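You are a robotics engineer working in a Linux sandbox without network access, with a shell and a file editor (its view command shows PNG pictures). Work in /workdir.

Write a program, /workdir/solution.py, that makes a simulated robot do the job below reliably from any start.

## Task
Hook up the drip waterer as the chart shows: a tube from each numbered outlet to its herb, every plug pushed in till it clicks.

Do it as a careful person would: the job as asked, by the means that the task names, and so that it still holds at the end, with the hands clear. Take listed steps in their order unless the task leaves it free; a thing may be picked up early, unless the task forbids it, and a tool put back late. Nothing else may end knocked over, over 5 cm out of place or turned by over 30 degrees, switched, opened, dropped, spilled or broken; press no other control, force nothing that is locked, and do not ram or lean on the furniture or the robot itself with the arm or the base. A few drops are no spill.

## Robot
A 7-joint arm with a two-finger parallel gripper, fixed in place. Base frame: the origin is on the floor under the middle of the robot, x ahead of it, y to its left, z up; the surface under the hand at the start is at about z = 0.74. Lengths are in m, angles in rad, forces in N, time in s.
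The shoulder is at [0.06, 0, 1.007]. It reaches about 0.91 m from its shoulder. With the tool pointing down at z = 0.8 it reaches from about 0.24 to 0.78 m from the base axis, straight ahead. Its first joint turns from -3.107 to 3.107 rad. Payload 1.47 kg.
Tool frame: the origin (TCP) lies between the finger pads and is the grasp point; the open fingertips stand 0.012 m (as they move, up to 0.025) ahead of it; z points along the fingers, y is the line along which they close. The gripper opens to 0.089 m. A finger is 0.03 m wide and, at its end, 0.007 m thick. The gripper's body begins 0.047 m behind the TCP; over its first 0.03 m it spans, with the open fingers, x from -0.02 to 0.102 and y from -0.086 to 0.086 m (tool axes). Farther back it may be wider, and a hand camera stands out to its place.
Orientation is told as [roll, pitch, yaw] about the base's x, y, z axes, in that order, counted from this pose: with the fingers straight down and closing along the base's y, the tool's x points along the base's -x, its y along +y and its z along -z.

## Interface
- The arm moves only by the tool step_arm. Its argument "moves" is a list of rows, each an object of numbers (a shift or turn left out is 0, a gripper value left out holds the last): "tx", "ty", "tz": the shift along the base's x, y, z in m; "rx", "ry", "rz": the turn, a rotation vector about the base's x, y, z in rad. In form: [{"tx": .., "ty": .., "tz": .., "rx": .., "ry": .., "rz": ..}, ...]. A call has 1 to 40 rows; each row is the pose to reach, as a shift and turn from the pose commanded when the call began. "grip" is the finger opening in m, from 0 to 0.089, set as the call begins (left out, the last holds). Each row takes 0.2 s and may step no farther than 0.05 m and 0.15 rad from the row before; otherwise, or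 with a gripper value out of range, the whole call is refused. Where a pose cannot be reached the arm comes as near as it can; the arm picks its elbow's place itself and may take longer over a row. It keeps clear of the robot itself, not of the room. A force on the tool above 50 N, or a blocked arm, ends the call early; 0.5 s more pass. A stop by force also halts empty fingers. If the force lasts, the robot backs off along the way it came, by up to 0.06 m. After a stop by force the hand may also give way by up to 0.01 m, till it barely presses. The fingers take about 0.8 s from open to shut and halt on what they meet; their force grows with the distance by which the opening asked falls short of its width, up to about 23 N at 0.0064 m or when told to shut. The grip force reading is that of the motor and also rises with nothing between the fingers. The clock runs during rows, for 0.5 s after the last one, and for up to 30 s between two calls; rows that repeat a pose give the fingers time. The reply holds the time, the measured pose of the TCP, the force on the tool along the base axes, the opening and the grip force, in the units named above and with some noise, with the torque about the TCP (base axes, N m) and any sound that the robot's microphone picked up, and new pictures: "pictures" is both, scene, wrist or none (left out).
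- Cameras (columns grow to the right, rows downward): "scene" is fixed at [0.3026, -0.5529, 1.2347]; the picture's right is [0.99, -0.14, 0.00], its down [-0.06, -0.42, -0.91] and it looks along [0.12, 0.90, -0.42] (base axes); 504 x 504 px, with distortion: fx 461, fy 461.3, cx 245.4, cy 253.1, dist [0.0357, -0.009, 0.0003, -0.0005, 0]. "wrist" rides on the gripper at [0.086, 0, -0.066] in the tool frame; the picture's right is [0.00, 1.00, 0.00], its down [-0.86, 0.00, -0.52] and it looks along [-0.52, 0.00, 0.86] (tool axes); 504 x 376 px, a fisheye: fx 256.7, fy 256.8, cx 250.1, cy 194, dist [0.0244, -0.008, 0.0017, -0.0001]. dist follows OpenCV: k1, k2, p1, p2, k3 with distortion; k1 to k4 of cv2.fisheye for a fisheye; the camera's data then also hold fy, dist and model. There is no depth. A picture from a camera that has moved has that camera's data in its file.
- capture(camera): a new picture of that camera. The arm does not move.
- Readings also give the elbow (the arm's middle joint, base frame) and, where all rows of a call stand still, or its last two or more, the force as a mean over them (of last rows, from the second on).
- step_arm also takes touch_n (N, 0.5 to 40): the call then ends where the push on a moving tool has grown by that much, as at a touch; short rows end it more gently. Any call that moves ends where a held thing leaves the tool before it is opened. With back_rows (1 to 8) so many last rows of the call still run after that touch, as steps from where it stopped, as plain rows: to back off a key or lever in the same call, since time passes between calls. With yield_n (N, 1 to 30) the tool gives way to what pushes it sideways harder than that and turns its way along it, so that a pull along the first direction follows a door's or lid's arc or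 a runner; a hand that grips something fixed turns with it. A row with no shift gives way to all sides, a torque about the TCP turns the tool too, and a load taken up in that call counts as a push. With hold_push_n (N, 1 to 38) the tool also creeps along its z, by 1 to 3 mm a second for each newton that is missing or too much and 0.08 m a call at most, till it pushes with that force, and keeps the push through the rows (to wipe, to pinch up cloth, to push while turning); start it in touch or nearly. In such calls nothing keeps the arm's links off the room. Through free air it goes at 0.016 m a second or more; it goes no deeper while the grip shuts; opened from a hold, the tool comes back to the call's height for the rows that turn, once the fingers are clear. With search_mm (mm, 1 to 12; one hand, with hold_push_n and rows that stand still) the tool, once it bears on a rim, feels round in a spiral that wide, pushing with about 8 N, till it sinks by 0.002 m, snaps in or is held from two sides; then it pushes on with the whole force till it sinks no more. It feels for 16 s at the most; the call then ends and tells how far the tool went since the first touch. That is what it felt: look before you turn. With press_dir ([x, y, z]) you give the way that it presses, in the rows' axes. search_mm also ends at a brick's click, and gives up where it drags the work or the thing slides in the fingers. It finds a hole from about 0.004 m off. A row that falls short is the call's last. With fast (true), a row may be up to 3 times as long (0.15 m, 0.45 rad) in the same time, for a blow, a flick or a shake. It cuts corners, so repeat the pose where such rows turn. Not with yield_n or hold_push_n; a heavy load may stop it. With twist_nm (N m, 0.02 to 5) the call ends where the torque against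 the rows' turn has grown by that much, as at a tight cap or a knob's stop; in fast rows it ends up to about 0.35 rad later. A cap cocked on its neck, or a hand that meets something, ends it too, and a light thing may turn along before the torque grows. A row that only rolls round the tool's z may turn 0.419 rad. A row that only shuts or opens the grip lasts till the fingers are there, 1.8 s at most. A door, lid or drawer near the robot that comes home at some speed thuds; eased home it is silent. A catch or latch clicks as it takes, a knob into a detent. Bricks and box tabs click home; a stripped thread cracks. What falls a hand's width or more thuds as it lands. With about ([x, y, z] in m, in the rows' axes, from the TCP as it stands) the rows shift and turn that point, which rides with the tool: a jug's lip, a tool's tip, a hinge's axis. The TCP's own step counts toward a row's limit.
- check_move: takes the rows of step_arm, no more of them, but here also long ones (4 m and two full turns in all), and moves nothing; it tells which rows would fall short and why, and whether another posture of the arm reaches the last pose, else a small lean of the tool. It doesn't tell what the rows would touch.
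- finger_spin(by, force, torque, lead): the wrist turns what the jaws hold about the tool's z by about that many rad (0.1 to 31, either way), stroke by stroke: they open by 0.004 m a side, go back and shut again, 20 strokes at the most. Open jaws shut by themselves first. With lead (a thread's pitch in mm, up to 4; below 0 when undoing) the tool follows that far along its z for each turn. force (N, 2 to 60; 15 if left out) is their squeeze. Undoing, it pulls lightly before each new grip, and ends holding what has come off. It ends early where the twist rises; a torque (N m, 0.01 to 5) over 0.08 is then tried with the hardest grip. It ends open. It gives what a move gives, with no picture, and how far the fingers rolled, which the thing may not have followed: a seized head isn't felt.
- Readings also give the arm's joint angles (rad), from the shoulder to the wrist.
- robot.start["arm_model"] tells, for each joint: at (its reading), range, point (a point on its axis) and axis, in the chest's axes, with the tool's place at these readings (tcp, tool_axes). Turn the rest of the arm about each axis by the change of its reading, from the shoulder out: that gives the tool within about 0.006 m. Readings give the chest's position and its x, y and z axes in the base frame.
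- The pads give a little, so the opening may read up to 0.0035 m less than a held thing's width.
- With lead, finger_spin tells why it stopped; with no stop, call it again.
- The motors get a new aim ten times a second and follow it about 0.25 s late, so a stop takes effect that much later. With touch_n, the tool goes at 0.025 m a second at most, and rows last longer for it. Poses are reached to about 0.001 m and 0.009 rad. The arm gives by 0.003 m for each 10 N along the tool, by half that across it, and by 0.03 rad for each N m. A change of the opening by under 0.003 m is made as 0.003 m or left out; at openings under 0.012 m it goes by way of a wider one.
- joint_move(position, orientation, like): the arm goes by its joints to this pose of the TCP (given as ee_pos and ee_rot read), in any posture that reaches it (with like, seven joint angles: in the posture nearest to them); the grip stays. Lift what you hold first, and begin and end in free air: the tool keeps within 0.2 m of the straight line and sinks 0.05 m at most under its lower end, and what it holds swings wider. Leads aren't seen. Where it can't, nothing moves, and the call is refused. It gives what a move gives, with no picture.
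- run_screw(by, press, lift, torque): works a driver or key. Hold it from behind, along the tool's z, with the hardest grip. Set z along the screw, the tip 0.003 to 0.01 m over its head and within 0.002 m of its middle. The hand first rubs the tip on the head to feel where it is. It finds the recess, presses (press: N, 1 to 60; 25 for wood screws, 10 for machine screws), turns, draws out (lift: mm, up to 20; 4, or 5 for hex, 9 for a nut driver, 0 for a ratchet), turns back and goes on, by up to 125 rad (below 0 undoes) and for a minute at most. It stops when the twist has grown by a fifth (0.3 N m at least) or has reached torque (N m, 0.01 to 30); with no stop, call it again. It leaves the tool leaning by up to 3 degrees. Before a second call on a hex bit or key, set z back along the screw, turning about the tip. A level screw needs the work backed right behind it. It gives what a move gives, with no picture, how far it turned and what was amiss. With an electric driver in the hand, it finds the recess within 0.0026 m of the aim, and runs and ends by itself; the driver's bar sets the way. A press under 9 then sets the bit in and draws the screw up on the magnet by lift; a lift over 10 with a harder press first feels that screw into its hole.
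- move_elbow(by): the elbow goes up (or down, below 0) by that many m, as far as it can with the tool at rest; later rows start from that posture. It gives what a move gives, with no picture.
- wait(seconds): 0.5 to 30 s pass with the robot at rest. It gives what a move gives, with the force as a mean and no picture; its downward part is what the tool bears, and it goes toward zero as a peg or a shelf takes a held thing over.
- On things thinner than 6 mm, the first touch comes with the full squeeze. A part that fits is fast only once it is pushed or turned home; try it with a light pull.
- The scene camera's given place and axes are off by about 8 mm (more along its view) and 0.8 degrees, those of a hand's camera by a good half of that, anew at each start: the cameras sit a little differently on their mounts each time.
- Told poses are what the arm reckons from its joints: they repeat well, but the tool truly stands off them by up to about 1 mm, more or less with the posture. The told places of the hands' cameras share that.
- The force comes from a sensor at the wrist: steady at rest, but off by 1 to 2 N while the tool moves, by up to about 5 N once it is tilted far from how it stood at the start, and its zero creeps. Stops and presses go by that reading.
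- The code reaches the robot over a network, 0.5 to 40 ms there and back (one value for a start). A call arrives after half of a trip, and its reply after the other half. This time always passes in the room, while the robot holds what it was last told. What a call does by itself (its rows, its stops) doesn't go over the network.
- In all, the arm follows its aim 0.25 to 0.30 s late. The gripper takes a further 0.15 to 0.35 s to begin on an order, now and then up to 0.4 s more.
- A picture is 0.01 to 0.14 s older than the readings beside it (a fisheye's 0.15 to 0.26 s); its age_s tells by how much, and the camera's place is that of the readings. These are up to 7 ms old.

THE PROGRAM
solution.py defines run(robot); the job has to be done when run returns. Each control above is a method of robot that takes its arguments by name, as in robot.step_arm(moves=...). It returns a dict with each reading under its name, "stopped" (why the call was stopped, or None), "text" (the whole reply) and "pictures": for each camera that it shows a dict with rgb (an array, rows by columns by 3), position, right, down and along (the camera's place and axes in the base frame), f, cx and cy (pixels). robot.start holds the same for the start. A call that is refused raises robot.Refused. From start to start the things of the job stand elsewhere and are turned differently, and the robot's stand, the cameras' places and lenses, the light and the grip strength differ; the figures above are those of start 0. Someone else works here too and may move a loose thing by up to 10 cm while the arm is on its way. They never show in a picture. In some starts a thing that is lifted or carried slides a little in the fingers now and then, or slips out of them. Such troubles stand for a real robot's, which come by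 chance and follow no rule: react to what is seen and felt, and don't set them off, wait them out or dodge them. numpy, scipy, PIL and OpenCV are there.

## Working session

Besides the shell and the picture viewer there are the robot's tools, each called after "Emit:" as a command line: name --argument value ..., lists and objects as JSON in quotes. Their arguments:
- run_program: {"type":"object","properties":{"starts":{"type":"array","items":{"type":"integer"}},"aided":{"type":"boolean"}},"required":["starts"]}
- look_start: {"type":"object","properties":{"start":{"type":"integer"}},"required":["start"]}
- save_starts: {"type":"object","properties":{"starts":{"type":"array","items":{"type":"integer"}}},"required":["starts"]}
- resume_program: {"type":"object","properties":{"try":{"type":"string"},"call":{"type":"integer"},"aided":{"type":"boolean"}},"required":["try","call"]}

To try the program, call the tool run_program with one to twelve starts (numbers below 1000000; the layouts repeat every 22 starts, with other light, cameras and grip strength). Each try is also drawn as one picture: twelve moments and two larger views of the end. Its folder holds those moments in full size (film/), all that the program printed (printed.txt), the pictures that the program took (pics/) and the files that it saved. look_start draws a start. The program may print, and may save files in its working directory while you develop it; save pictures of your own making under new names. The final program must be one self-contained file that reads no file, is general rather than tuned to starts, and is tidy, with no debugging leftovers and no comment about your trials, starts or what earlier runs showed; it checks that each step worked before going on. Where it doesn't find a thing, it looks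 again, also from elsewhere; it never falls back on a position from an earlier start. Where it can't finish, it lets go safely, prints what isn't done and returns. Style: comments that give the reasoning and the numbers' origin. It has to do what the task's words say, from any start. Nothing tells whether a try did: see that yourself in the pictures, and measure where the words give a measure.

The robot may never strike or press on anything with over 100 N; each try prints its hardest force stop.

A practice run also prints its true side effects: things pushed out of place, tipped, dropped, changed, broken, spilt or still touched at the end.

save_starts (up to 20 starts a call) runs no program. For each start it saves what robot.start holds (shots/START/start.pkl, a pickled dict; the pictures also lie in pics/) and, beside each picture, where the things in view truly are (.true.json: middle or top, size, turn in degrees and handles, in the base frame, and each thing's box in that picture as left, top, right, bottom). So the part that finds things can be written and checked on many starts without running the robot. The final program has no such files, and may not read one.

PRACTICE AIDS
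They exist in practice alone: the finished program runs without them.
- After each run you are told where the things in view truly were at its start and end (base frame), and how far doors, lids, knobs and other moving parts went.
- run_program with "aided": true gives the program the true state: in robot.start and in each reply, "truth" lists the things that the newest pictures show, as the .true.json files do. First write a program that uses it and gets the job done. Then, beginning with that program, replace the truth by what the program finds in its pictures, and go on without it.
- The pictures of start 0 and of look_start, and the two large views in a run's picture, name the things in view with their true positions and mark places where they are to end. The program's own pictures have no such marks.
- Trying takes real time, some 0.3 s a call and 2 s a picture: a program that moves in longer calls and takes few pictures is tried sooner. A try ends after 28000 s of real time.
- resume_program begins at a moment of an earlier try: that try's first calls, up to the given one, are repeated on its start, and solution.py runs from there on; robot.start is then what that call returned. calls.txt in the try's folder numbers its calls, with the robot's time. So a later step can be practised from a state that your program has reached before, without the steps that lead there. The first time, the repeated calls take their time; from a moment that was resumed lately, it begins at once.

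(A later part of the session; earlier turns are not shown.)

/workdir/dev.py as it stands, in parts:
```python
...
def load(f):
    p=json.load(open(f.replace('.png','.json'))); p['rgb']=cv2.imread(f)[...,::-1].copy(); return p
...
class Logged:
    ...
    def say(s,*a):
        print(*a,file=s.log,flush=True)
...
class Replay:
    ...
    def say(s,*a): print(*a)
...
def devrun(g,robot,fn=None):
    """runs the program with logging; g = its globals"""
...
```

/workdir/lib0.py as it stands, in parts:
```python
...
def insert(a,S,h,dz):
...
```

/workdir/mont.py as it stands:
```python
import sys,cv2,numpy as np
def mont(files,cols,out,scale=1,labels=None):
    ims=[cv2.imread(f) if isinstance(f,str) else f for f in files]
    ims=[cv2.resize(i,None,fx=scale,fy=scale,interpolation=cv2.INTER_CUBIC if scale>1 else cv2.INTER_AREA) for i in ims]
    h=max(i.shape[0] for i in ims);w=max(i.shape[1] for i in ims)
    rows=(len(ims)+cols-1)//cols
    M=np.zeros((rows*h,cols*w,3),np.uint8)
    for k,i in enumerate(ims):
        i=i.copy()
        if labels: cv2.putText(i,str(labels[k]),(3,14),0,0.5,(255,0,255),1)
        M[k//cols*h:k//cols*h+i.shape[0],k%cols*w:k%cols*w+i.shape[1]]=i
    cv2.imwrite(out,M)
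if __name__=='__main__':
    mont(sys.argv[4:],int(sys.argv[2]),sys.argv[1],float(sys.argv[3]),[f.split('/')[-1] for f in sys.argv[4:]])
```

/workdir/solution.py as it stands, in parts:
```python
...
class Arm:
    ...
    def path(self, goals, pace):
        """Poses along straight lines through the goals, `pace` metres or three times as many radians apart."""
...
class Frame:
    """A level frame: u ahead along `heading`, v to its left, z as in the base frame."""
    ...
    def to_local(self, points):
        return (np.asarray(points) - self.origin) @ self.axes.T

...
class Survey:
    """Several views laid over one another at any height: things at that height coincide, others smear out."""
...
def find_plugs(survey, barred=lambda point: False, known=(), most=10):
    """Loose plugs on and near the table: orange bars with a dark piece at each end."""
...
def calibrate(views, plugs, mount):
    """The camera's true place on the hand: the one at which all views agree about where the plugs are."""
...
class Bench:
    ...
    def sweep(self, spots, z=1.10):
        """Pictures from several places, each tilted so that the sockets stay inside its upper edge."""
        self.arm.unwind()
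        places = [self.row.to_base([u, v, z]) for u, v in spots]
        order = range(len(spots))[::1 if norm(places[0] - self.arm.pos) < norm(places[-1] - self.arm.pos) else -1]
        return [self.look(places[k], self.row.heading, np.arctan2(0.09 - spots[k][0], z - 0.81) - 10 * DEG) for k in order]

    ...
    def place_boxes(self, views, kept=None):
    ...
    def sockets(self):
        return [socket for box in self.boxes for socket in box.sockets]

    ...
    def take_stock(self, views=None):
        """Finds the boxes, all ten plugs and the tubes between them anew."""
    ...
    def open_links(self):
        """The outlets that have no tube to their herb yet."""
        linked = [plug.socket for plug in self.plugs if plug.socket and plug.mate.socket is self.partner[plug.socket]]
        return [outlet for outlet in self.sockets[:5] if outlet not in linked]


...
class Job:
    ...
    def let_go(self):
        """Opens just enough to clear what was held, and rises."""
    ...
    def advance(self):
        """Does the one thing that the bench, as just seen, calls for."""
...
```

```bash
cd /workdir && cat src/c_plugs.py src/e_tubes.py
```

```text
# ---------------------------------------------------------------- plugs

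class Plug:
    """Centre of the orange body and the way its stem points."""

    def __init__(self, centre, heading, pitch=0.0):
        self.centre, self.heading, self.pitch = np.array(centre, float), heading, pitch
        self.socket = None      # the socket it sits in
        self.mate = None        # the plug at the other end of its tube
        self.tube = None        # points of that tube, from this end on
        self.regret = {}        # by how much the tubes fit worse if another plug is taken as the mate
        self.troubles = 0       # earlier tries at it that left it where it lies
        self.aim = np.zeros(3)  # a shift that is wanted of it, when it is moved
        self.hidden = False     # not seen itself, only reckoned from where its tube runs
        self.handled = False    # the hand has moved it or its tube since it was seen
        self.way_known = False  # an earlier look already told its stem from its collar

    @property
    def axis(self):
        return ahead(self.heading) * np.cos(self.pitch) + UP * np.sin(self.pitch)

    @property
    def shoulder(self):
        return self.centre + self.axis * BODY / 2

    @property
    def rear(self):
        return self.centre - self.axis * (BODY / 2 + COLLAR)

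    @property
    def margin(self):
        """By how much the next best mate fits worse."""
        return sorted(self.regret.values())[1]

    def reversed(self):
        return Plug(self.centre, wrap(self.heading + np.pi), -self.pitch)


def rod_cover(rays, eye, plug, first, last, radius, blur):
    """How much of each pixel a rod along the plug's axis covers; it runs from `first` to `last` on that axis."""
    axis, to_eye = plug.axis, eye - plug.centre
    cos = rays @ axis
    sin = np.sqrt(np.maximum(1 - cos * cos, 1e-3))
    beside = np.cross(axis, rays) @ to_eye / sin
    along = (to_eye @ axis - cos * (rays @ to_eye)) / (sin * sin)
    end_face = np.sqrt(np.maximum(radius ** 2 - beside ** 2, 1e-8)) * np.abs(cos) / sin
    inside = ((last - first) / 2 + end_face - np.abs(along - (first + last) / 2)) * sin
    return (1 + np.tanh((radius - np.abs(beside)) / blur)) * (1 + np.tanh(inside / blur)) / 4


def patch_around(view, point, radius):
    """Rows and columns of the clear pixels within `radius` of a point, as seen from the camera."""
    size = radius * view.focal[0] / norm(point - view.pos)
    column, row = view.project(point)
    span = np.arange(-int(size) - 1, int(size) + 2)
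    rows, columns = (a.ravel() for a in np.meshgrid(span + int(row), span + int(column)))
    near = ((np.hypot(columns - column, rows - row) < size) & (rows >= 0) & (columns >= 0)
            & (rows < view.seen.shape[0]) & (columns < view.seen.shape[1]))
    rows, columns = rows[near], columns[near]
    clear = view.seen[rows, columns] > 0.5
    return rows[clear], columns[clear], clear.sum() / (np.pi * size * size)


def fit_plug(views, guess, others=()):
    """Fits the plug's outline to the pictures; also returns how much of that outline is orange."""
    patches = []
    for view in views:
        rows, columns, share = patch_around(view, guess.centre, 0.028)
        if share > 0.7 and norm(guess.centre - view.pos) < 0.62:
            rays = view.ray(np.c_[columns, rows])
            blur = 1.1 * norm(guess.centre - view.pos) / view.focal[0]
            free = np.ones(len(rays))
            for other in others:
                if norm(other.centre - guess.centre) < 0.05:
                    free *= 1 - rod_cover(rays, view.pos, other, -BODY / 2 - blur, BODY / 2 + blur, PLUG_R + blur, blur)
            orange = view.orange[rows, columns]
            full = max(np.percentile(orange, 92), 0.5)
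            patches.append((view.pos, rays, blur, free, np.minimum(orange / full, 1), view.dark[rows, columns]))
    if not patches:
        return guess, 0.0

    def plug_at(x):
        return Plug(guess.centre + x[:3], wrap(guess.heading + x[3]), guess.pitch + x[4])

    def outlines(x):
        plug = plug_at(x)
        for eye, rays, blur, free, orange, dark in patches:
            body = rod_cover(rays, eye, plug, -half, half, PLUG_R + 0.0004, blur)
            near = 1 if (eye - guess.centre) @ guess.axis > 0 else -1
            ends = [rod_cover(rays, eye, plug, *sorted([s * half, s * (half + COLLAR)]), STEM_R, blur) for s in (near, -near)]
            yield body * (1 - ends[0]), np.maximum(ends[0], ends[1]) * (1 - body), free, orange, dark

    def misfit(x):
        parts = [np.r_[(body - orange) * free, 0.7 * ends * (1 - dark) * free]
                 for body, ends, free, orange, dark in outlines(x)]
        # Where the pictures don't say otherwise, a plug keeps its height and lies level.
        return np.concatenate(parts + [[x[2] * 60, (guess.pitch + x[4]) * 6]])

    half = BODY / 2 + 0.0008    # the orange bleeds into its surroundings by about a pixel
    scale = np.array([0.003] * 3 + [0.15] * 2)
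    x = (least_squares(lambda y: misfit((y - 1) * scale), np.ones(5), diff_step=0.01, max_nfev=12, ftol=2e-3).x - 1) * scale
    shares = [(body * orange * free).sum() / max((body * free).sum(), 1) for body, _, free, orange, _ in outlines(x)]
    return plug_at(x), float(np.median(shares))


def find_plugs(survey, barred=lambda point: False, known=(), most=10):
    """Loose plugs on and near the table: orange bars with a dark piece at each end."""
    views, span = survey.views, np.arange(-17, 18) * survey.STEP
    i, j = np.meshgrid(span, span, indexing='ij')
    turns, body_kernels, end_kernels = np.arange(12) * np.pi / 12, [], []
    for turn in turns:
        along, beside = np.abs(i * np.cos(turn) + j * np.sin(turn)), np.abs(j * np.cos(turn) - i * np.sin(turn))
        body = (along < 0.012) & (beside < 0.006)
        flank = (along < 0.012) & (beside > 0.010) & (beside < 0.016)
        ends = (along > 0.015) & (along < 0.023) & (beside < 0.003)
        body_kernels.append((body / body.sum() - 0.5 * flank / flank.sum() - 0.5 * ends / ends.sum()).ravel())
        end_kernels.append(0.3 * (ends / ends.sum()).ravel())
    candidates = []
    for lift in (0, -0.022, 0.022, 0.047, 0.075, 0.105):
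        z = TABLE + PLUG_R + lift
        (orange, count), (dark, _) = survey.level('orange', z), survey.level('dark', z)
        orange = np.minimum(orange, 1)
        spots = np.argwhere(((cv2.blur(orange, (7, 7)) > 0.4) & (count > 1.2))[17:-17, 17:-17])
        windows = [np.lib.stride_tricks.sliding_window_view(m, i.shape)[tuple(spots.T)].reshape(len(spots), i.size)
                   for m in (orange, dark)]
        scores = windows[0] @ np.array(body_kernels).T + windows[1] @ np.array(end_kernels).T
        best = np.zeros(orange.shape)
        best[tuple(spots.T)] = scores.max(1)
        for k in np.nonzero((scores.max(1) > 0.35) & (best == ndimage.maximum_filter(best, 7))[tuple(spots.T)])[0]:
            guess = Plug(survey.point(spots[k] + 17, z), survey.frame.heading + turns[scores[k].argmax()])
            candidates.append((scores[k].max() + 0.1 * (lift == 0), guess))
    plugs = []
    for _, guess in sorted(candidates, key=lambda c: -c[0])[:80]:
        taken = list(known) + plugs
        if len(plugs) < most and not barred(guess.centre) and unexplained_orange(views, guess, taken) > 0.35:
            plug, share = fit_plug(views, guess, taken)
            if share > 0.55 and not barred(plug.centre) and all(norm(plug.centre - p.centre) > 0.011 for p in taken):
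                plugs.append(plug)
    return plugs


def unexplained_orange(views, guess, plugs):
    """Orange along a guessed plug that the plugs already found don't account for."""
    points = guess.centre + np.linspace(-0.01, 0.01, 5)[:, None] * guess.axis
    shares = []
    for view in views:
        if view.sample(view.seen, points).min() > 0.5:
            rays = (points - view.pos) / norm(points - view.pos)[:, None]
            orange = np.minimum(view.sample(view.orange, points), 1)
            for plug in plugs:
                orange = orange * (1 - rod_cover(rays, view.pos, plug, -0.015, 0.015, 0.0095, 0.001))
            shares.append(orange.mean())
    return np.median(shares) if shares else 0.0


def fingertip_corners(view, side):
    half = view.opening / 2
    return view.project_tool([[x, side * y, 0.012] for x in (-0.015, 0.015) for y in (half, half + 0.007)])


def fingertip_extents(views):
    """How far the open fingers reach in the picture: up, inward and between. They alone are dark in every view."""
    bright = cv2.resize(np.percentile([v.light for v in views], 85, axis=0), None, fx=4, fy=4,
                        interpolation=cv2.INTER_CUBIC)
    extents = []
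    for side in (-1, 1):
        corners = fingertip_corners(views[0], side)
        (left, top), (right, bottom) = ((corners.min(0) - 25) * 4).astype(int), ((corners.max(0) + 12) * 4).astype(int)
        window = bright[top:bottom, left:right]
        labels, _ = ndimage.label(window < (np.percentile(window, 5) + np.percentile(window, 70)) / 2)
        rows, columns = np.nonzero(labels == 1 + np.argmax(np.bincount(labels.ravel())[1:]))
        pixels = (np.c_[columns + left, rows + top] + 0.5) / 4 - 0.5
        ways = np.array([[0.0, -1.0], [-side, 0.0], [-side * 0.94, -0.34]])
        extents.append((side, ways, (pixels @ ways.T).max(0)))
    return extents


def calibrate(views, plugs, mount):
    """The camera's true place on the hand: the one at which all views agree about where the plugs are."""
    lone = [p for p in plugs if all(q is p or norm(q.centre - p.centre) > 0.035 for q in plugs)]
    centres = np.array([p.centre for p in lone])
    sightings = []
    for view in views:
        for k, centre in enumerate(centres):
            rows, columns, share = patch_around(view, centre, 0.026)
            way = centre - view.pos
            if share > 0.9 and -way[2] > 0.62 * norm(way):
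                orange = view.orange[rows, columns]
                weight = np.clip(orange / max(np.percentile(orange, 92), 0.5) - 0.25, 0, 0.5)
                if weight.sum() > 0.05 * len(rows):
                    sightings.append((view, k, np.c_[columns, rows].T @ weight / weight.sum()))
    extents = fingertip_extents(views)

    def misfit(x):
        points = x[6:].reshape(-1, 3)
        for view in views:
            view.remount(x[:6])
        errors = [(view.project(points[k]) - pixel) / 0.4 for view, k, pixel in sightings]
        errors += [((fingertip_corners(views[0], side) @ ways.T).max(0) - extent) / 0.5
                   for side, ways, extent in extents]
        # The mount is told to about 0.5 degrees and 5 mm; most plugs lie flat on the table.
        return np.concatenate(errors + [x[:3] / (0.5 * DEG), x[3:6] / 0.005, (points[:, 2] - TABLE - PLUG_R) / 0.0005])

    x = least_squares(misfit, np.r_[mount, centres.ravel()], loss='soft_l1', x_scale=0.001, max_nfev=30).x
    for view in views:
        view.remount(x[:6])
    return x[:6]


# ---------------------------------------------------------------- tubes

class Tracer:
    """Follows tubes through a block of space in which each cell tells how far the views agree on 'dark line'."""
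    LAYER = 0.004
    LAYERS = range(-24, 26)     # above the table, and below it for loops that hang over its edge
    STEPS = 70
    STRIDE = TUBE_LENGTH / STEPS
    FLOOR = TABLE + TUBE_R

    def __init__(self, survey, boxes):
        self.survey = survey
        self.cost = np.empty((len(self.LAYERS),) + survey.SHAPE, np.uint8)
        cells = survey.point(np.moveaxis(np.indices(survey.SHAPE), 0, -1), 0.0)
        solid = np.zeros(survey.SHAPE, bool)
        for box in boxes:
            u, v, _ = np.moveaxis(box.frame.to_local(cells), -1, 0)
            solid |= (u > CUBE - 0.002) & (u < box.depth) & (np.abs(v) < box.width / 2)
        beyond = ~survey.on_table() & (survey.frame.to_local(cells)[..., 0] < -0.15)
        self.floor = self.FLOOR + beyond * self.LAYERS[0] * self.LAYER
        for cost, k in zip(self.cost, self.LAYERS):
            doubt, count = survey.level('no_tube', self.FLOOR + k * self.LAYER)
            # Where no view can tell, a tube is neither likely nor ruled out.
            cost[:] = 255 * np.where(solid, 1, np.sqrt((doubt * count + 0.3 * 0.3) / (count + 0.3)))

    def cost_at(self, points):
        cell = self.survey.cell(points)
        layer = (points[..., 2] - self.FLOOR) / self.LAYER - self.LAYERS[0]
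        return ndimage.map_coordinates(self.cost, [layer, cell[..., 0], cell[..., 1]], float, order=1, mode='nearest') / 255

    def floor_at(self, points):
        return ndimage.map_coordinates(self.floor, self.survey.cell(points).T, order=0, mode='nearest')

    def follow(self, start, targets):
        """Beam search from a plug's rear: cost and path of one tube's length to each target, and last to anywhere."""
        stride = self.STRIDE
        turns, tilts = (a.ravel() * DEG for a in np.meshgrid([0, 6, -6, 13, -13, 22, -22], [0, 9, -9]))
        bending = 1.0 * (turns / (22 * DEG)) ** 2 + 0.12 * (tilts / (9 * DEG)) ** 2
        ends = np.array([plug.rear for plug in targets + [start]])
        ends[:, 2] = np.maximum(ends[:, 2], self.floor_at(ends))
        pos = ends[-1:]
        yaw, pitch, cost = np.array([start.heading + np.pi]), np.array([-start.pitch]), np.zeros(1)
        history, arrivals = [(pos, None)], {}
        for step in range(1, self.STEPS + 6):
            parent = np.repeat(np.arange(len(pos)), len(turns))
            yaw, pitch = (yaw[:, None] + turns).ravel(), (pitch[:, None] + tilts).ravel()
            way = np.c_[np.cos(yaw) * np.cos(pitch), np.sin(yaw) * np.cos(pitch), np.sin(pitch)]
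            new = pos[parent] + stride * way
            sunk = np.maximum(self.floor_at(new) - new[:, 2], 0)
            pitch[sunk > 0] = 0.0
            new[:, 2] += sunk
            doubt = (self.cost_at(new) + self.cost_at((new + pos[parent]) / 2)) / 2
            cost = (cost[parent] + np.tile(bending, len(pos)) + doubt + 2 * doubt ** 2 + 2 * np.abs(new[:, 2] - self.FLOOR)
                    + 99 * (sunk > stride))
            # Of paths that reach the same spot in the same direction only the cheapest goes on, and of those
            # in one neighbourhood only a few dozen, which leaves room for a tube that shows badly for a while.
            order = np.argsort(cost)
            order = order[cost[order] < cost.min() + 40]
            key = np.round(np.c_[new[order] / [0.0035, 0.0035, 0.008], yaw[order] / 0.25]).astype(np.int64)
            order = order[np.sort(np.unique(key @ [10 ** 9, 10 ** 6, 10 ** 3, 1], return_index=True)[1])]
            region = np.round(new[order, :2] / 0.03).astype(np.int64) @ [1000, 1]
            by_region = np.argsort(region, kind='stable')
            rank = np.arange(len(order)) - np.searchsorted(region[by_region], region[by_region])
            keep = order[np.sort(by_region[rank < 40])[:900]]
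            pos, yaw, pitch, cost = new[keep], yaw[keep], pitch[keep], cost[keep]
            history.append((pos, parent[keep]))
            # A path that goes down over the table's edge needs no more proof: what hangs there shows poorly.
            total = np.where(pos[:, 2] < TABLE - 0.03, cost * self.STEPS / step - 15, cost if step == self.STEPS else np.inf)
            if step <= self.STEPS and total.min() < arrivals.get(len(targets), (np.inf,))[0]:
                arrivals[len(targets)] = (total.min(), step, total.argmin())
            if step >= self.STEPS - 6:
                for k, target in enumerate(targets):
                    gap = ends[k] - pos
                    left = gap @ ahead(target.heading)
                    total = (cost * self.STEPS / step + (gap @ left_of(target.heading) / 0.002) ** 2 + (gap[:, 2] / 0.006) ** 2
                             + (wrap(yaw - target.heading) / 0.35) ** 2 + 99 * (np.abs(left) > 0.6 * stride)
                             + ((step * stride + left - TUBE_LENGTH) / 0.007) ** 2)
                    best = total.argmin()
                    if total[best] < arrivals.get(k, (np.inf,))[0]:
                        arrivals[k] = (total[best], step, best)
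        results = []
        for k in range(len(targets) + 1):
            total, step, index = arrivals[k]
            path = []
            for points, parent in history[step::-1]:
                path.append(points[index])
                index = None if parent is None else parent[index]
            path.reverse()
            while k == len(targets) and len(path) <= self.STEPS:
                path.append(path[-1] + stride * (0.2 * ahead(bearing(path[-1] - path[-2])) - 0.98 * UP))
            results.append((total, np.array(path)))
        return results


def pairings(items):
    if not items:
        yield []
    for k in range(1, len(items)):
        for rest in pairings(items[1:k] + items[k + 1:]):
            yield [(items[0], items[k])] + rest


def link_plugs(tracer, plugs, bias):
    """Pairs the plugs up by their tubes and turns each the right way round. `bias[a, b]` adds to a pair's cost."""
    lost = 110      # a tube that is there costs 25 to 60; beyond this a trace says no more than 'not found'
    ends = []
    for k, plug in enumerate(plugs):
        options = [] if plug.hidden else [plug] if plug.socket else [plug, plug.reversed()]
        # The tube's end is the one where the dark goes on beyond the length of a stem.
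        doubts = [tracer.cost_at(p.rear - np.array([0.008, 0.012, 0.016])[:, None] * p.axis).mean()
                  - 0.2 * (p is plug and plug.way_known) for p in options]
        ends += [(k, p, 40 * (doubt - min(doubts))) for p, doubt in zip(options, doubts) if doubt < min(doubts) + 0.3]
    found = [tracer.follow(end, [p for _, p, _ in ends]) for _, end, _ in ends]
    links = {pair: [(99 * lost,)] for pair in itertools.combinations(range(len(plugs)), 2)}
    for a, (k, end, doubt) in enumerate(ends):
        for b, (m, other, other_doubt) in enumerate(ends):
            if k < m:
                (there, path), (back, back_path) = found[a][b], found[b][a]
                cost, path = min(there, back) + min(abs(there - back), 8) / 2, path if there <= back else back_path[::-1]
                paths = (path, path[::-1]) if cost < lost else (found[a][-1][1], found[b][-1][1])
                # However badly it shows, a tube can't span more than its length.
                cost = min(cost, lost) + lost * (norm(end.rear - other.rear) > TUBE_LENGTH + 0.02)
                links[k, m].append((cost + doubt + other_doubt, end, other, *paths))
        cost, path = found[a][-1]
        unseen = Plug(path[-1] + (path[-1] - path[-2]) * (COLLAR + BODY / 2) / tracer.STRIDE, bearing(path[-1] - path[-3]))
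        for m in range(k + 1, len(plugs)):
            if plugs[m].hidden:
                links[k, m].append((min(cost + 20, lost) + doubt, end, unseen, path, path[::-1]))
    links = {pair: min(options, key=lambda option: option[0]) for pair, options in links.items()}
    ranked = sorted((sum(links[pair][0] + bias[pair] for pair in pairing), pairing)
                    for pairing in pairings(list(range(len(plugs)))))
    for total, pairing in ranked[::-1]:
        for a, b in pairing:
            plugs[a].regret[plugs[b]] = plugs[b].regret[plugs[a]] = total - ranked[0][0]
    for a, b in ranked[0][1]:
        cost, first, second, path, back_path = links[a, b]
        for plug, end, mate, points in ((plugs[a], first, plugs[b], path), (plugs[b], second, plugs[a], back_path)):
            plug.centre, plug.heading, plug.pitch, plug.mate, plug.tube = end.centre, end.heading, end.pitch, mate, points
            plug.cost = cost  #dbg
```

```bash
cd /workdir && cat > rs2.py <<'EOF'
"""python rs2.py run 'code' : dev solution that studies the bench, takes seated plugs as clicked, and runs the code"""
import sys,subprocess,glob,json,numpy as np
d=sys.argv[1]
fs=sorted(glob.glob(f'runs/{d}/pics/*_wrist.json'),key=lambda f:int(f.split('/')[-1].split('_')[0]))
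P=[json.load(open(f)) for f in fs]
g=[p for p in P if abs(p['position'][2]-1.10)<0.012][:6]
al=np.array(g[0]['right']); h=np.arctan2(al[1],al[0])+np.pi/2
ax=np.array([[np.cos(h),np.sin(h)],[-np.sin(h),np.cos(h)]])
L=np.array([p['position'][:2] for p in g])@ax.T; L=L[np.argsort(-L[:,1])]
S=np.array([(0.0, 0.28), (-0.14, 0.22), (-0.22, 0.03), (0.03, -0.05), (-0.12, -0.25), (0.02, -0.38)])
o=np.median(L-S,0)@ax
print(o,h,(L-S).round(3))
subprocess.run(['python','mk.py'])
open('solution.py','a').write('''

def run(robot):
    import sys; sys.path.insert(0,'/workdir')
    import dev
    def fn(robot):
        job=Job(robot); b=bench=job.bench; arm=job.arm
        job.let_go()
        b.row=Frame([%f,%f,0],%f); views=b.sweep(b.SWEEP)
        b.place_boxes(views)
        for s in b.sockets: s.plugged=True
        for o,h in zip(b.sockets[:5],(9,6,8,7,5)): b.partner.update({o:b.sockets[h],b.sockets[h]:o}); b.sockets[h].name='herb '+o.name[-1]
        plugs=find_plugs(Survey(views,b.row),b.inside_a_box)
        if len(plugs)>=4: b.mount=calibrate(views,plugs,b.mount)
        say('mount',b.mount,[(s.name,b.row.to_local(s.mouth)[1].round(2)) for s in b.sockets])
        b.take_stock(views)
        def cycles(n):
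            for _ in range(n):
                try: job.advance()
                except Setback as e: say('SETBACK',e)
                job.let_go(); b.take_stock()
                if not b.open_links(): break
%s
    dev.devrun(globals(),robot,fn)
'''%(*o,h,''.join('        '+l+'\n' for l in sys.argv[2].split('\n'))))
EOF
python rs2.py 043_start86 'cycles(3)'; cat src/d_boxes.py | head -80
```

```text
[0.58892752 0.35494018] -0.05873820477831515 [[0.429 0.33 ]
 [0.629 0.323]
 [0.57  0.39 ]
 [0.568 0.389]
 [0.566 0.39 ]
 [0.566 0.388]]


# ---------------------------------------------------------------- the waterer and the herb boxes

class Socket:
    def __init__(self, box, offset, name):
        self.box, self.offset, self.name = box, offset, name
        self.plugged = False    # a plug has clicked home in it, and is still seen there

    @property
    def mouth(self):
        return self.box.frame.to_base([0, self.offset, SOCKET_Z])

    @property
    def heading(self):
        return self.box.frame.heading

    def seated_plug(self):
        plug = Plug(self.mouth - ahead(self.heading) * BODY / 2, self.heading)
        plug.socket = self
        return plug


class Box:
    """A row of sockets on a body. The frame lies in the middle of the mouths and faces into them."""

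    def __init__(self, name, count, spacing, width, depth, front, height):
        self.name, self.width, self.depth, self.top = name, width, depth, TABLE + height
        self.front_depth, self.front_top = front[0], TABLE + front[1]       # the low part before the tank or plants
        # From left to right, which is how the waterer's outlets are numbered.
        self.sockets = [Socket(self, ((count - 1) / 2 - k) * spacing, f'outlet {k + 1}') for k in range(count)]
        self.offsets = np.array([socket.offset for socket in self.sockets])
        self.frame = None

    def blocks(self):
        """Lowest and highest corner of the blocks that make up the box, in its own frame."""
        half, floor = self.width / 2, SOCKET_Z - CUBE / 2
        return ([([CUBE, -half, TABLE], [self.depth, half, self.front_top]),
                 ([self.front_depth, -half, TABLE], [self.depth, half, self.top])]
                + [([-0.045 * s.plugged, s.offset - CUBE / 2, floor], [CUBE, s.offset + CUBE / 2, floor + CUBE])
                   for s in self.sockets])

    def distance(self, points, from_above=False):
        """To the box and the plugs in it; `from_above` counts the room under an overhang as taken."""
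        local, gaps = self.frame.to_local(points), []
        for low, high in self.blocks():
            low = at_height(low, TABLE - 1) if from_above else low
            gaps.append(norm(np.maximum(np.maximum(low - local, local - high), 0)))
        return np.min(gaps, axis=0)


def make_boxes():
    return [Box('waterer', 5, 0.04, 0.21, 0.184, (0.05, 0.090), 0.140),
            Box('long herb box', 3, 0.11, 0.34, 0.154, (0.07, 0.102), 0.165),
            Box('short herb box', 2, 0.12, 0.245, 0.154, (0.07, 0.102), 0.165)]


def cube_contrast(views, frame, offsets, shifts):
    """Brightness step across the outline of the black socket cubes, for each shift (u, v, turn) of the frame."""
    along = np.array([-0.006, -0.003, 0.0, 0.003, 0.006])
    total, count = np.zeros(len(shifts)), 0
    cos, sin = np.cos(shifts[:, 2:]), np.sin(shifts[:, 2:])
    for view in views:
        eye = frame.to_local(view.pos)
        gap = max(0.0007, 1.3 * (eye[2] - SOCKET_Z) / view.focal[0])
        pairs = []
        for v, normal in itertools.product(offsets, np.array([[-1.0, 0, 0], [0, 1, 0], [0, -1, 0]])):
            edge = np.array([CUBE / 2, v, SOCKET_Z]) + normal * CUBE / 2
            if norm((eye - edge)[:2]) < 1.1 * (eye[2] - SOCKET_Z):
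                # A face that is turned toward the camera ends at its lower edge.
                edge = edge + UP * CUBE / 2 * (-1 if (eye - edge) @ normal > 0 else 1)
                points = edge + along[:, None] * np.cross(normal, UP)
                pairs += list(np.stack([points - normal * gap, points + normal * gap], 1))
        if pairs:
            u, v, z = np.reshape(pairs, (-1, 3)).T
            points = frame.to_base(np.stack([u * cos - v * sin + shifts[:, :1], u * sin + v * cos + shifts[:, 1:2],
                                             z + 0 * cos], -1))
            light, seen = np.moveaxis(view.sample(np.dstack([view.tone, view.seen]), points), -1, 0)
            clear = seen.reshape(len(shifts), -1, 2).mean((0, 2)) > 0.9
            total += (light[:, 1::2] - light[:, ::2]) @ clear
```

Emit:
resume_program --try "043_start86" --call 375 --aided true

```text
start 86: the program ran to its end; ended at 1432 s after 112 calls; force stops 0; side effects: none; picture: runs/045_start86/film.png
truly, at the start (base frame, m): drip tube middle [0.344, 0.207, 0.743]; tube plug middle [0.33, 0.505, 0.747], turned 2.0 degrees; tube plug middle [0.358, -0.091, 0.747], turned -177.0 degrees; drip tube middle [0.377, 0.308, 0.744]; tube plug middle [0.369, 0.606, 0.747], turned 2.0 degrees; tube plug middle [0.383, 0.009, 0.747], turned -179.0 degrees; drip tube middle [0.461, 0.402, 0.745]; tube plug middle [0.519, 0.694, 0.748], turned -23.0 degrees; tube plug middle [0.4, 0.11, 0.748], turned -173.0 degrees; drip tube middle [0.471, 0.23, 0.743]; tube plug middle [0.454, 0.528, 0.747], turned 2.0 degrees; tube plug middle [0.484, -0.068, 0.747], turned -178.0 degrees; drip tube middle [0.471, 0.311, 0.748]; tube plug middle [0.454, 0.602, 0.748],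 turned 13.0 degrees; tube plug middle [0.381, 0.036, 0.758], turned 143.0 degrees; long herb box middle [0.647, 0.047, 0.826], turned -100.0 degrees
truly, at the end (base frame, m): drip tube middle [0.338, 0.191, 0.687]; tube plug middle [0.237, 0.196, 0.442], turned 9.0 degrees; tube plug middle [0.577, 0.17, 0.801], turned -129.0 degrees; drip tube middle [0.436, 0.496, 0.773]; tube plug middle [0.598, 0.536, 0.802], turned 92.0 degrees; tube plug middle [0.572, 0.436, 0.802], turned 94.0 degrees; drip tube middle [0.439, 0.245, 0.77]; tube plug middle [0.571, 0.397, 0.802], turned 90.0 degrees; tube plug middle [0.559, 0.062, 0.802], turned 75.0 degrees; drip tube middle [0.438, 0.168, 0.772]; tube plug middle [0.569, 0.317, 0.801], turned -84.0 degrees; tube plug middle [0.54, -0.046, 0.802], turned -114.0 degrees; drip tube middle [0.457, 0.469, 0.77]; tube plug middle [0.586, 0.654, 0.802], turned -81.0 degrees; tube plug middle [0.57, 0.356, 0.802], turned -88.0 degrees; short herb box middle [0.681, 0.606, 0.826], turned -85.0 degrees
```

```bash
cd /workdir && grep -v '^  #' runs/045_start86/log.txt | cut -c1-300; grep -A14 '^haul' runs/045_start86/log.txt | cut -c1-200 | head -40; cat mm.py
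```

```text
mount [0. 0. 0. 0. 0. 0.] [('outlet 1', np.float64(0.08)), ('outlet 2', np.float64(0.04)), ('outlet 3', np.float64(0.0)), ('outlet 4', np.float64(-0.04)), ('outlet 5', np.float64(-0.08)), ('herb 5', np.float64(-0.19)), ('herb 2', np.float64(-0.29)), ('herb 4', np.float64(-0.4)), ('herb 3', np.float6
stock 1 views 11 hid 1 [(74, 30, 'SS'), (72, 20, 'SS'), (70, 4, 'SS'), (71, 4, 'SS'), (93, 16, 'S')] boxes [[0, 2], [6, -295], [9, 243]]
== next outlet 5 [-0.139  0.207  0.771] 55 1.0
rearrange 0 [(6.41, 5), (6.76, 10), (6.94, 28), (7.0, 32), (7.17, 44), (7.75, 17)]
by tube [-0.081   0.0153  0.    ]
tube at [-0.171  0.162  0.744] 0.5977 0.005 0.014
touch [-0.5  0.1 -1.1] True
grip 0.0043
stock 2 views 11 hid 1 [(80, 51, 'SS'), (76, 33, 'SS'), (64, 9, 'SS'), (70, 9, 'SS'), (94, 33, 'S')] boxes [[0, 2], [6, -295], [9, 242]]
== next outlet 5 [-0.145  0.208  0.766] 61 1.0
rearrange 1 [(6.55, 6), (6.98, 24), (7.09, 42), (7.17, 33), (7.29, 45), (7.61, 17), (7.8, 16)]
by tube [-0.0822  0.0352  0.    ]
tube at [-0.176  0.149  0.744] 0.654 0.009 0.014
touch [-0.3  0.  -1.2] True
grip 0.0049
stock 3 views 11 hid 1 [(75, 88, 'SS'), (68, 53, 'SS'), (61, 14, 'SS'), (69, 14, 'SS'), (86, 53, 'S')] boxes [[0, 2], [6, -295], [9, 243]]
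== next outlet 5 [-0.15   0.201  0.763] 53 1.0
rearrange 2 [(6.12, 6), (6.65, 10), (6.77, 25), (7.11, 31), (7.2, 38), (7.39, 46), (7.49, 17)]
by tube [ 0.0023 -0.0399  0.    ]
tube at [-0.187  0.112  0.743] 0.9372 0.006 0.014
touch [-0.5  0.2 -1.4] True
grip 0.0049
stock 4 views 11 hid 1 [(77, 119, 'SS'), (72, 64, 'SS'), (70, 18, 'SS'), (74, 18, 'SS'), (96, 64, 'S')] boxes [[0, 2], [6, -295], [9, 242]]
import sys
from mont import mont
fs=[];L=[]
run=sys.argv[1]
for a in sys.argv[2:]:
    s,ks=a.split(':')
    for k in ks.split(','): fs.append(f'runs/{run}_start{s}/map{int(k):02d}.png'); L.append(f'{s}:{k}')
mont(fs,2,'v/a.png',1,L)
```

```bash
cd /workdir && python mm.py 045 86:1,2
```

```text
(no output)
```

View /workdir/v/a.png

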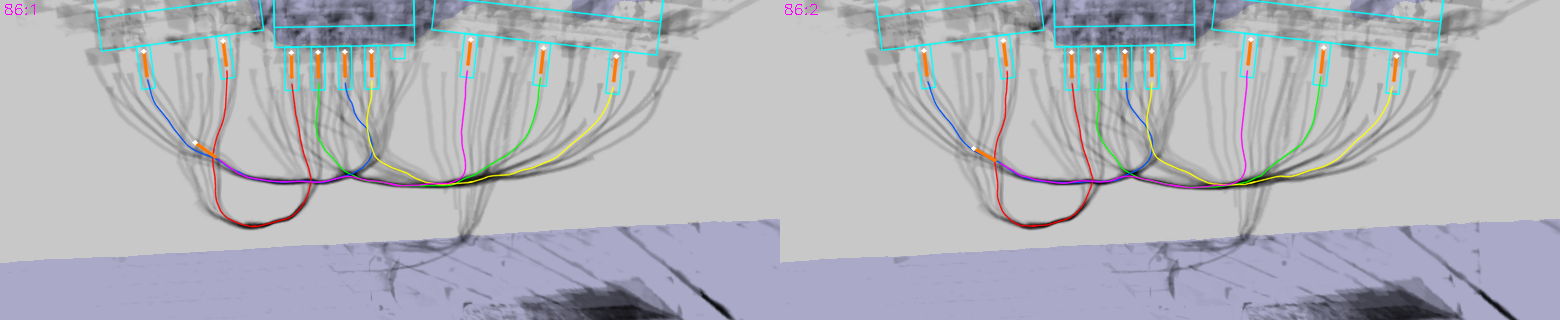

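Emit:
save_starts --starts '[67,82,86]'

```text
shots/67: start.pkl, pics/000_scene.true.json, pics/000_wrist.true.json
shots/82: start.pkl, pics/000_scene.true.json, pics/000_wrist.true.json
shots/86: start.pkl, pics/000_scene.true.json, pics/000_wrist.true.json
```

```bash
cd /workdir && cat off.py t19.py && cat src/b_view.py | sed -n 1,185p
```

```text
from dev import *
core(globals()); say=lambda *a:print('   ',*a); keep=lambda *a:None
np.set_printoptions(precision=3,suppress=True,linewidth=200)
_R={}
def rep(d):
    if d not in _R:
        _R.clear(); out=[]; f=open(f'runs/{d}/replies.pkl','rb')
        while True:
            try: out.append(pickle.load(f))
            except Exception: break
        _R[d]=out
    return _R[d]
def reply(d,n):
    r=dict(rep(d)[n][2]); r['pictures']={c:dict(p,rgb=cv2.imdecode(p['rgb'],1)[...,::-1].copy()) for c,p in r['pictures'].items()}; return r
def job_at(d,k):
    s=state(f'runs/{d}',k,globals()); j=Job(type('R',(),dict(start=reply(d,s['calls'][-1])))()); b=j.bench
    b.mount,b.boxes,b.row,b.partner,b.plugs=s['mount'],s['boxes'],s['row'],s['partner'],s['plugs']; b.old=s['old']; b.calls=s['calls']
    if not b.partner:
        for o,h in zip(b.sockets[:5],(9,6,8,7,5)): b.partner.update({o:b.sockets[h],b.sockets[h]:o}); b.sockets[h].name='herb '+o.name[-1]
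    b.survey=Survey([View(reply(d,n),b.mount) for n in s['calls']],b.row)
    b.to_edge=ndimage.distance_transform_edt(b.survey.on_table())*b.survey.STEP
    return j
def before_line(d,text):
    "call numbers of the last picture before each log line that begins so, with the stock number"
    out=[];n=k=0
    for l in open(f'runs/{d}/log.txt'):
        if l.startswith('  #') and ' PIC ' in l: n=int(l.split()[0][1:])
        if l.startswith('stock'): k=int(l.split()[1])
        if l.startswith(text): out.append((n,k))
    return out
def bgr(v): return np.clip(v.rgb[...,::-1],0,255).astype(np.uint8)
def grey(a): return cv2.cvtColor(np.clip(a*255,0,255).astype(np.uint8),cv2.COLOR_GRAY2BGR)
from off import *
import time,sys
outs=[];L=[]
for a in sys.argv[1:]:
    d,k=a.split(':'); k=int(k)
    j=job_at(d,k); b=j.bench; t=time.time(); was=b.plugs; frames=[x.frame for x in b.boxes]
    V=b.survey.views; b.plugs=b.old or []; b.sweep=lambda *a,**k:[]
    b.take_stock(V); t1=time.time()-t
    print(d,k,'t %.1f'%t1,'box',[round(float(norm(x.frame.origin-f.origin))*1000,1) for x,f in zip(b.boxes,frames)],'plug',max(round(float(min(norm(p.centre-q.centre) for q in was))*1000,1) for p in b.plugs if not p.hidden),[(round(p.cost),round(min(999,sorted(p.regret.values())[1]))) for i,p in enumerate(b.plugs) if p.mate in b.plugs[i:]])
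    f=f'v/t{len(outs)}.png'; cv2.imwrite(f,draw(b.survey,b.boxes,b.plugs)); outs.append(f); L.append(a)
    p,s=j.choose(); print('   next',s and s.name,b.row.to_local(p.centre),s and j.hindrance(p,s))
    o=sorted([*j.lifts(p,s),*j.pulls(p)],key=lambda o:o[0])
    print('   ',[(round(float(c),1),('top',round(a.args[1].lean/DEG),round(a.args[1].roll/DEG),a.args[3] is not None) if len(a.args)==4 else (int(np.argmin(norm(p.tube-a.args[1]))),(b.row.axes@a.args[4])[:2].round(2).tolist())) for c,a in o[:4]],'t %.1f'%(time.time()-t-t1))
mont(outs,2,'v/a.png',1,L)


# ---------------------------------------------------------------- pictures

class View:
    """A picture of the hand camera. `mount` (turn, shift) corrects the camera's told place."""

    def __init__(self, reply, mount):
        picture = reply['pictures']['wrist']
        self.rgb, self.opening = np.asarray(picture['rgb'], np.float32), reply['opening']
        self.tool_pos, self.tool_axes = np.array(reply['ee_pos']), tool_axes(reply)
        u, _, vt = np.linalg.svd(np.array([picture['right'], picture['down'], picture['along']]).T)
        self.told_axes, self.told_pos = u @ vt, np.array(picture['position'], float)
        self.focal = np.array([picture['f'], picture['fy']])
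        self.centre = np.array([picture['cx'], picture['cy']])
        self.dist = np.array(picture['dist'])
        self.n = reply.get('n')  #dbg
        self.remount(mount)
        self.measure_colours()

    def measure_colours(self):
        """Colours are judged against the table's wood in the same picture, which cancels exposure and cast."""
        r, g, b = np.moveaxis(self.rgb, -1, 0)
        woody = (r > 1.03 * g) & (r < 1.45 * g) & (r > 1.25 * b) & (r > 50)
        self.wood = np.median(self.rgb[woody], axis=0) if woody.sum() > 500 else np.array([140.0, 115.0, 80.0])
        weights = np.array([0.299, 0.587, 0.114])
        self.light = (self.rgb @ weights / (self.wood @ weights)).astype(np.float32)
        # Black plastic may shine, but it stays grey, while the wood keeps its colour in the shade.
        self.warmth = np.clip((r - b) / (self.wood[0] - self.wood[2]), 0, 0.8).astype(np.float32)
        self.tone = (np.minimum(self.light, 0.8) + self.warmth) / 2
        per_metre = self.focal[0] / max(self.pos[2] - TABLE, 0.1)
        soft = cv2.GaussianBlur(self.light, (0, 0), 0.6)
        ground = cv2.morphologyEx(soft, cv2.MORPH_CLOSE, disc(int(0.028 * per_metre)))
        # A tube shows a quarter of the brightness around it, its shadow two thirds.
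        self.dark = np.clip((0.66 - self.light / np.maximum(ground, 0.05)) / 0.42, 0, 1)
        # Close up, deep shadows are told from rubber by their colour.
        soft_rgb = cv2.GaussianBlur(self.rgb, (0, 0), 0.8)
        brown = (1 - (soft_rgb[..., 2] + 3) / (soft_rgb[..., 0] + 3)) / (1 - self.wood[2] / self.wood[0])
        self.rubber = (np.clip(2 - 2 * brown, 0, 1) * np.clip(2 * self.dark, 0, 1)).astype(np.float32)
        red = cv2.GaussianBlur((r / self.wood[0] - g / self.wood[1]).astype(np.float32), (0, 0), 0.6)
        level = cv2.morphologyEx(np.maximum(red, 0), cv2.MORPH_OPEN, disc(int(0.034 * per_metre)))
        self.orange = np.clip((red - level) / 0.35, 0, 1.5)
        self.seen = self.clear_of_hand()
        self.lit = self.seen * np.clip((ground - 0.25) / 0.2, 0.05, 1)

    def clear_of_hand(self):
        """1 where the picture shows the room, 0 on the fingers, the palm and the lens's black corners."""
        rows, columns = np.indices(self.light.shape)
        mask = (np.hypot(columns - self.centre[0], rows - self.centre[1]) < 272) & (rows < 345)
        mask = mask.astype(np.uint8)
        half = self.opening / 2
        for side in (-1, 1):
            corners = [[x, side * y, z] for x in (-0.015, 0.015) for y, z in
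                       ((half, 0.02), (half + 0.012, 0.02), (half, -0.02), (0.075, -0.045))]
            hull = cv2.convexHull(self.project_tool(corners).astype(np.int32))
            cv2.fillConvexPoly(mask, hull, 0)
            cv2.polylines(mask, [hull], True, 0, 16)
        mask[:2], mask[:, :2], mask[:, -2:] = 0, 0, 0
        return mask.astype(np.float32)

    def remount(self, mount):
        self.axes = self.told_axes @ Rotation.from_rotvec(mount[:3]).as_matrix()
        self.pos = self.told_pos + self.told_axes @ mount[3:]

    def spread(self, angle):
        k, a2 = self.dist, angle * angle
        return 1 + a2 * (k[0] + a2 * (k[1] + a2 * (k[2] + a2 * k[3])))

    def project(self, points):
        q = (points - self.pos) @ self.axes
        off = np.hypot(q[..., 0], q[..., 1]) + 1e-12
        angle = np.arctan2(off, q[..., 2])
        return q[..., :2] * (angle * self.spread(np.minimum(angle, 1.5)) / off)[..., None] * self.focal + self.centre

    def project_tool(self, points):
        return self.project(self.tool_pos + np.asarray(points) @ self.tool_axes.T)

    def ray(self, pixels):
        m = (np.asarray(pixels, float) - self.centre) / self.focal
        off = norm(m) + 1e-12
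        angle = off
        for _ in range(6):
            angle = off / self.spread(angle)
        return np.concatenate([m * (np.sin(angle) / off)[..., None], np.cos(angle)[..., None]], -1) @ self.axes.T

    def sample(self, image, points):
        """Values of an image of this view at points of the room; 0 outside the picture."""
        pixels = self.project(points).astype(np.float32)
        flat = pixels.reshape(-1, 2)
        padded = np.zeros((-(-len(flat) // 1024) * 1024, 2), np.float32)
        padded[:len(flat)] = flat
        values = cv2.remap(image, padded.reshape(-1, 1024, 2), None, cv2.INTER_LINEAR)
        return values.reshape(len(padded), *image.shape[2:])[:len(flat)].reshape(pixels.shape[:-1] + image.shape[2:])


class Frame:
    """A level frame: u ahead along `heading`, v to its left, z as in the base frame."""

    def __init__(self, origin, heading):
        self.origin, self.heading = at_height(origin, 0.0), heading
        self.axes = np.array([ahead(heading), left_of(heading), UP])

    def to_base(self, local):
        return self.origin + np.asarray(local, float) @ self.axes

    def to_local(self, points):
        return (np.asarray(points) - self.origin) @ self.axes.T

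    def grid(self, us, vs, z):
        u, v = np.meshgrid(us, vs, indexing='ij')
        return self.to_base(np.stack([u, v, np.full_like(u, z)], -1))


def disc(width):
    return cv2.getStructuringElement(cv2.MORPH_ELLIPSE, (width | 1, width | 1))


class Survey:
    """Several views laid over one another at any height: things at that height coincide, others smear out."""
    STEP = 0.0015
    CORNER = np.array([-0.48, -0.80])
    SHAPE = (490, 1000)
    PITCH = 1 / 280     # of the straightened pictures, in metres aside per metre down
    UNIT = 160          # they are kept in bytes, to save memory

    def __init__(self, views, frame):
        self.views, self.frame, self.layers = views, frame, []
        for view in views:
            # Rays are projected on a grid four times as coarse as the straightened picture.
            rays = frame.grid((np.arange(-400, 400, 4) + 1.5) * self.PITCH, (np.arange(-520, 520, 4) + 1.5) * self.PITCH, -1.0)
            pixels = cv2.resize(view.project(view.pos + rays - frame.origin).astype(np.float32), None, fx=4, fy=4)
            readable = view.lit * (1 - 0.9 * np.minimum(view.orange, 1))
            features = dict(orange=(view.orange, view.seen), warmth=(view.warmth, view.seen),
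                            dark=(view.dark, readable), no_tube=((1 - view.dark) ** 2, readable))
            self.layers.append({name: cv2.remap(np.rint(np.dstack([value * weight, weight]) * self.UNIT).astype(np.uint8),
                                                pixels, None, cv2.INTER_LINEAR) for name, (value, weight) in features.items()})

    def level(self, name, z):
        """Mean of a feature over the views that see it, and the number of those views."""
        total = np.zeros(self.SHAPE + (2,), np.float32)
        for view, layers in zip(self.views, self.layers):
            u, v, height = self.frame.to_local(view.pos)
            scale = 1 / ((height - z) * self.PITCH)
            warp = np.array([[self.STEP * scale, 0, (self.CORNER[1] - v) * scale + 520],
                             [0, self.STEP * scale, (self.CORNER[0] - u) * scale + 400]])
            total += cv2.warpAffine(layers[name], warp, self.SHAPE[::-1], flags=cv2.INTER_LINEAR | cv2.WARP_INVERSE_MAP)
        return total[..., 0] / np.maximum(total[..., 1], 0.1), total[..., 1] / self.UNIT

    def on_table(self):
        """The largest stretch of wood; the floor beyond its edge is grey."""
        warmth, count = self.level('warmth', TABLE)
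        wood = cv2.morphologyEx(((warmth > 0.4) & (count > 0.5)).astype(np.uint8), cv2.MORPH_CLOSE, disc(21))
        labels, _ = ndimage.label(cv2.morphologyEx(wood, cv2.MORPH_OPEN, disc(21)))
        return ndimage.binary_fill_holes(labels == 1 + np.argmax(np.bincount(labels.ravel(), minlength=2)[1:]))

    def point(self, cell, z):
        uv = self.CORNER + np.asarray(cell) * self.STEP
        return self.frame.to_base(np.concatenate([uv, np.full(uv.shape[:-1] + (1,), z)], -1))

    def cell(self, points):
        return (self.frame.to_local(points)[..., :2] - self.CORNER) / self.STEP


def tube_bundle(view):
    """Frame at the middle of the tubes that one picture shows, facing across them and away from the robot."""
    step = 0.0025
    span = np.arange(-0.6, 0.6, step)
    points = Frame(view.pos, 0.0).grid(span, span, TABLE + TUBE_R)
    rgb = view.sample(view.rgb, points)
    # Closing wipes out whatever is thin and dark; a tube is such a line with yellow-brown wood all round.
    ground = cv2.morphologyEx(rgb, cv2.MORPH_CLOSE, disc(9))
    wood = (ground[..., 0] > 1.3 * ground[..., 2]) & (ground[..., 0] > ground[..., 1]) & (ground[..., 0] > 70)
    line = (rgb[..., 0] < 0.55 * ground[..., 0]) & ndimage.binary_erosion(wood, iterations=2)
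    labels, _ = ndimage.label(line, np.ones((3, 3)))
    line &= np.bincount(labels.ravel())[labels] > 100
    if line.sum() < 400:
        return None
    soft = cv2.GaussianBlur(line.astype(np.float32), (0, 0), 1.5)
    gx, gy = np.gradient(soft)
    heading = 0.5 * np.arctan2(2 * (gx * gy).sum(), (gx * gx - gy * gy).sum())
    middle = np.median(points[line], axis=0)
    return Frame(middle, heading if ahead(heading) @ (middle - SHOULDER) > 0 else wrap(heading + np.pi))
```

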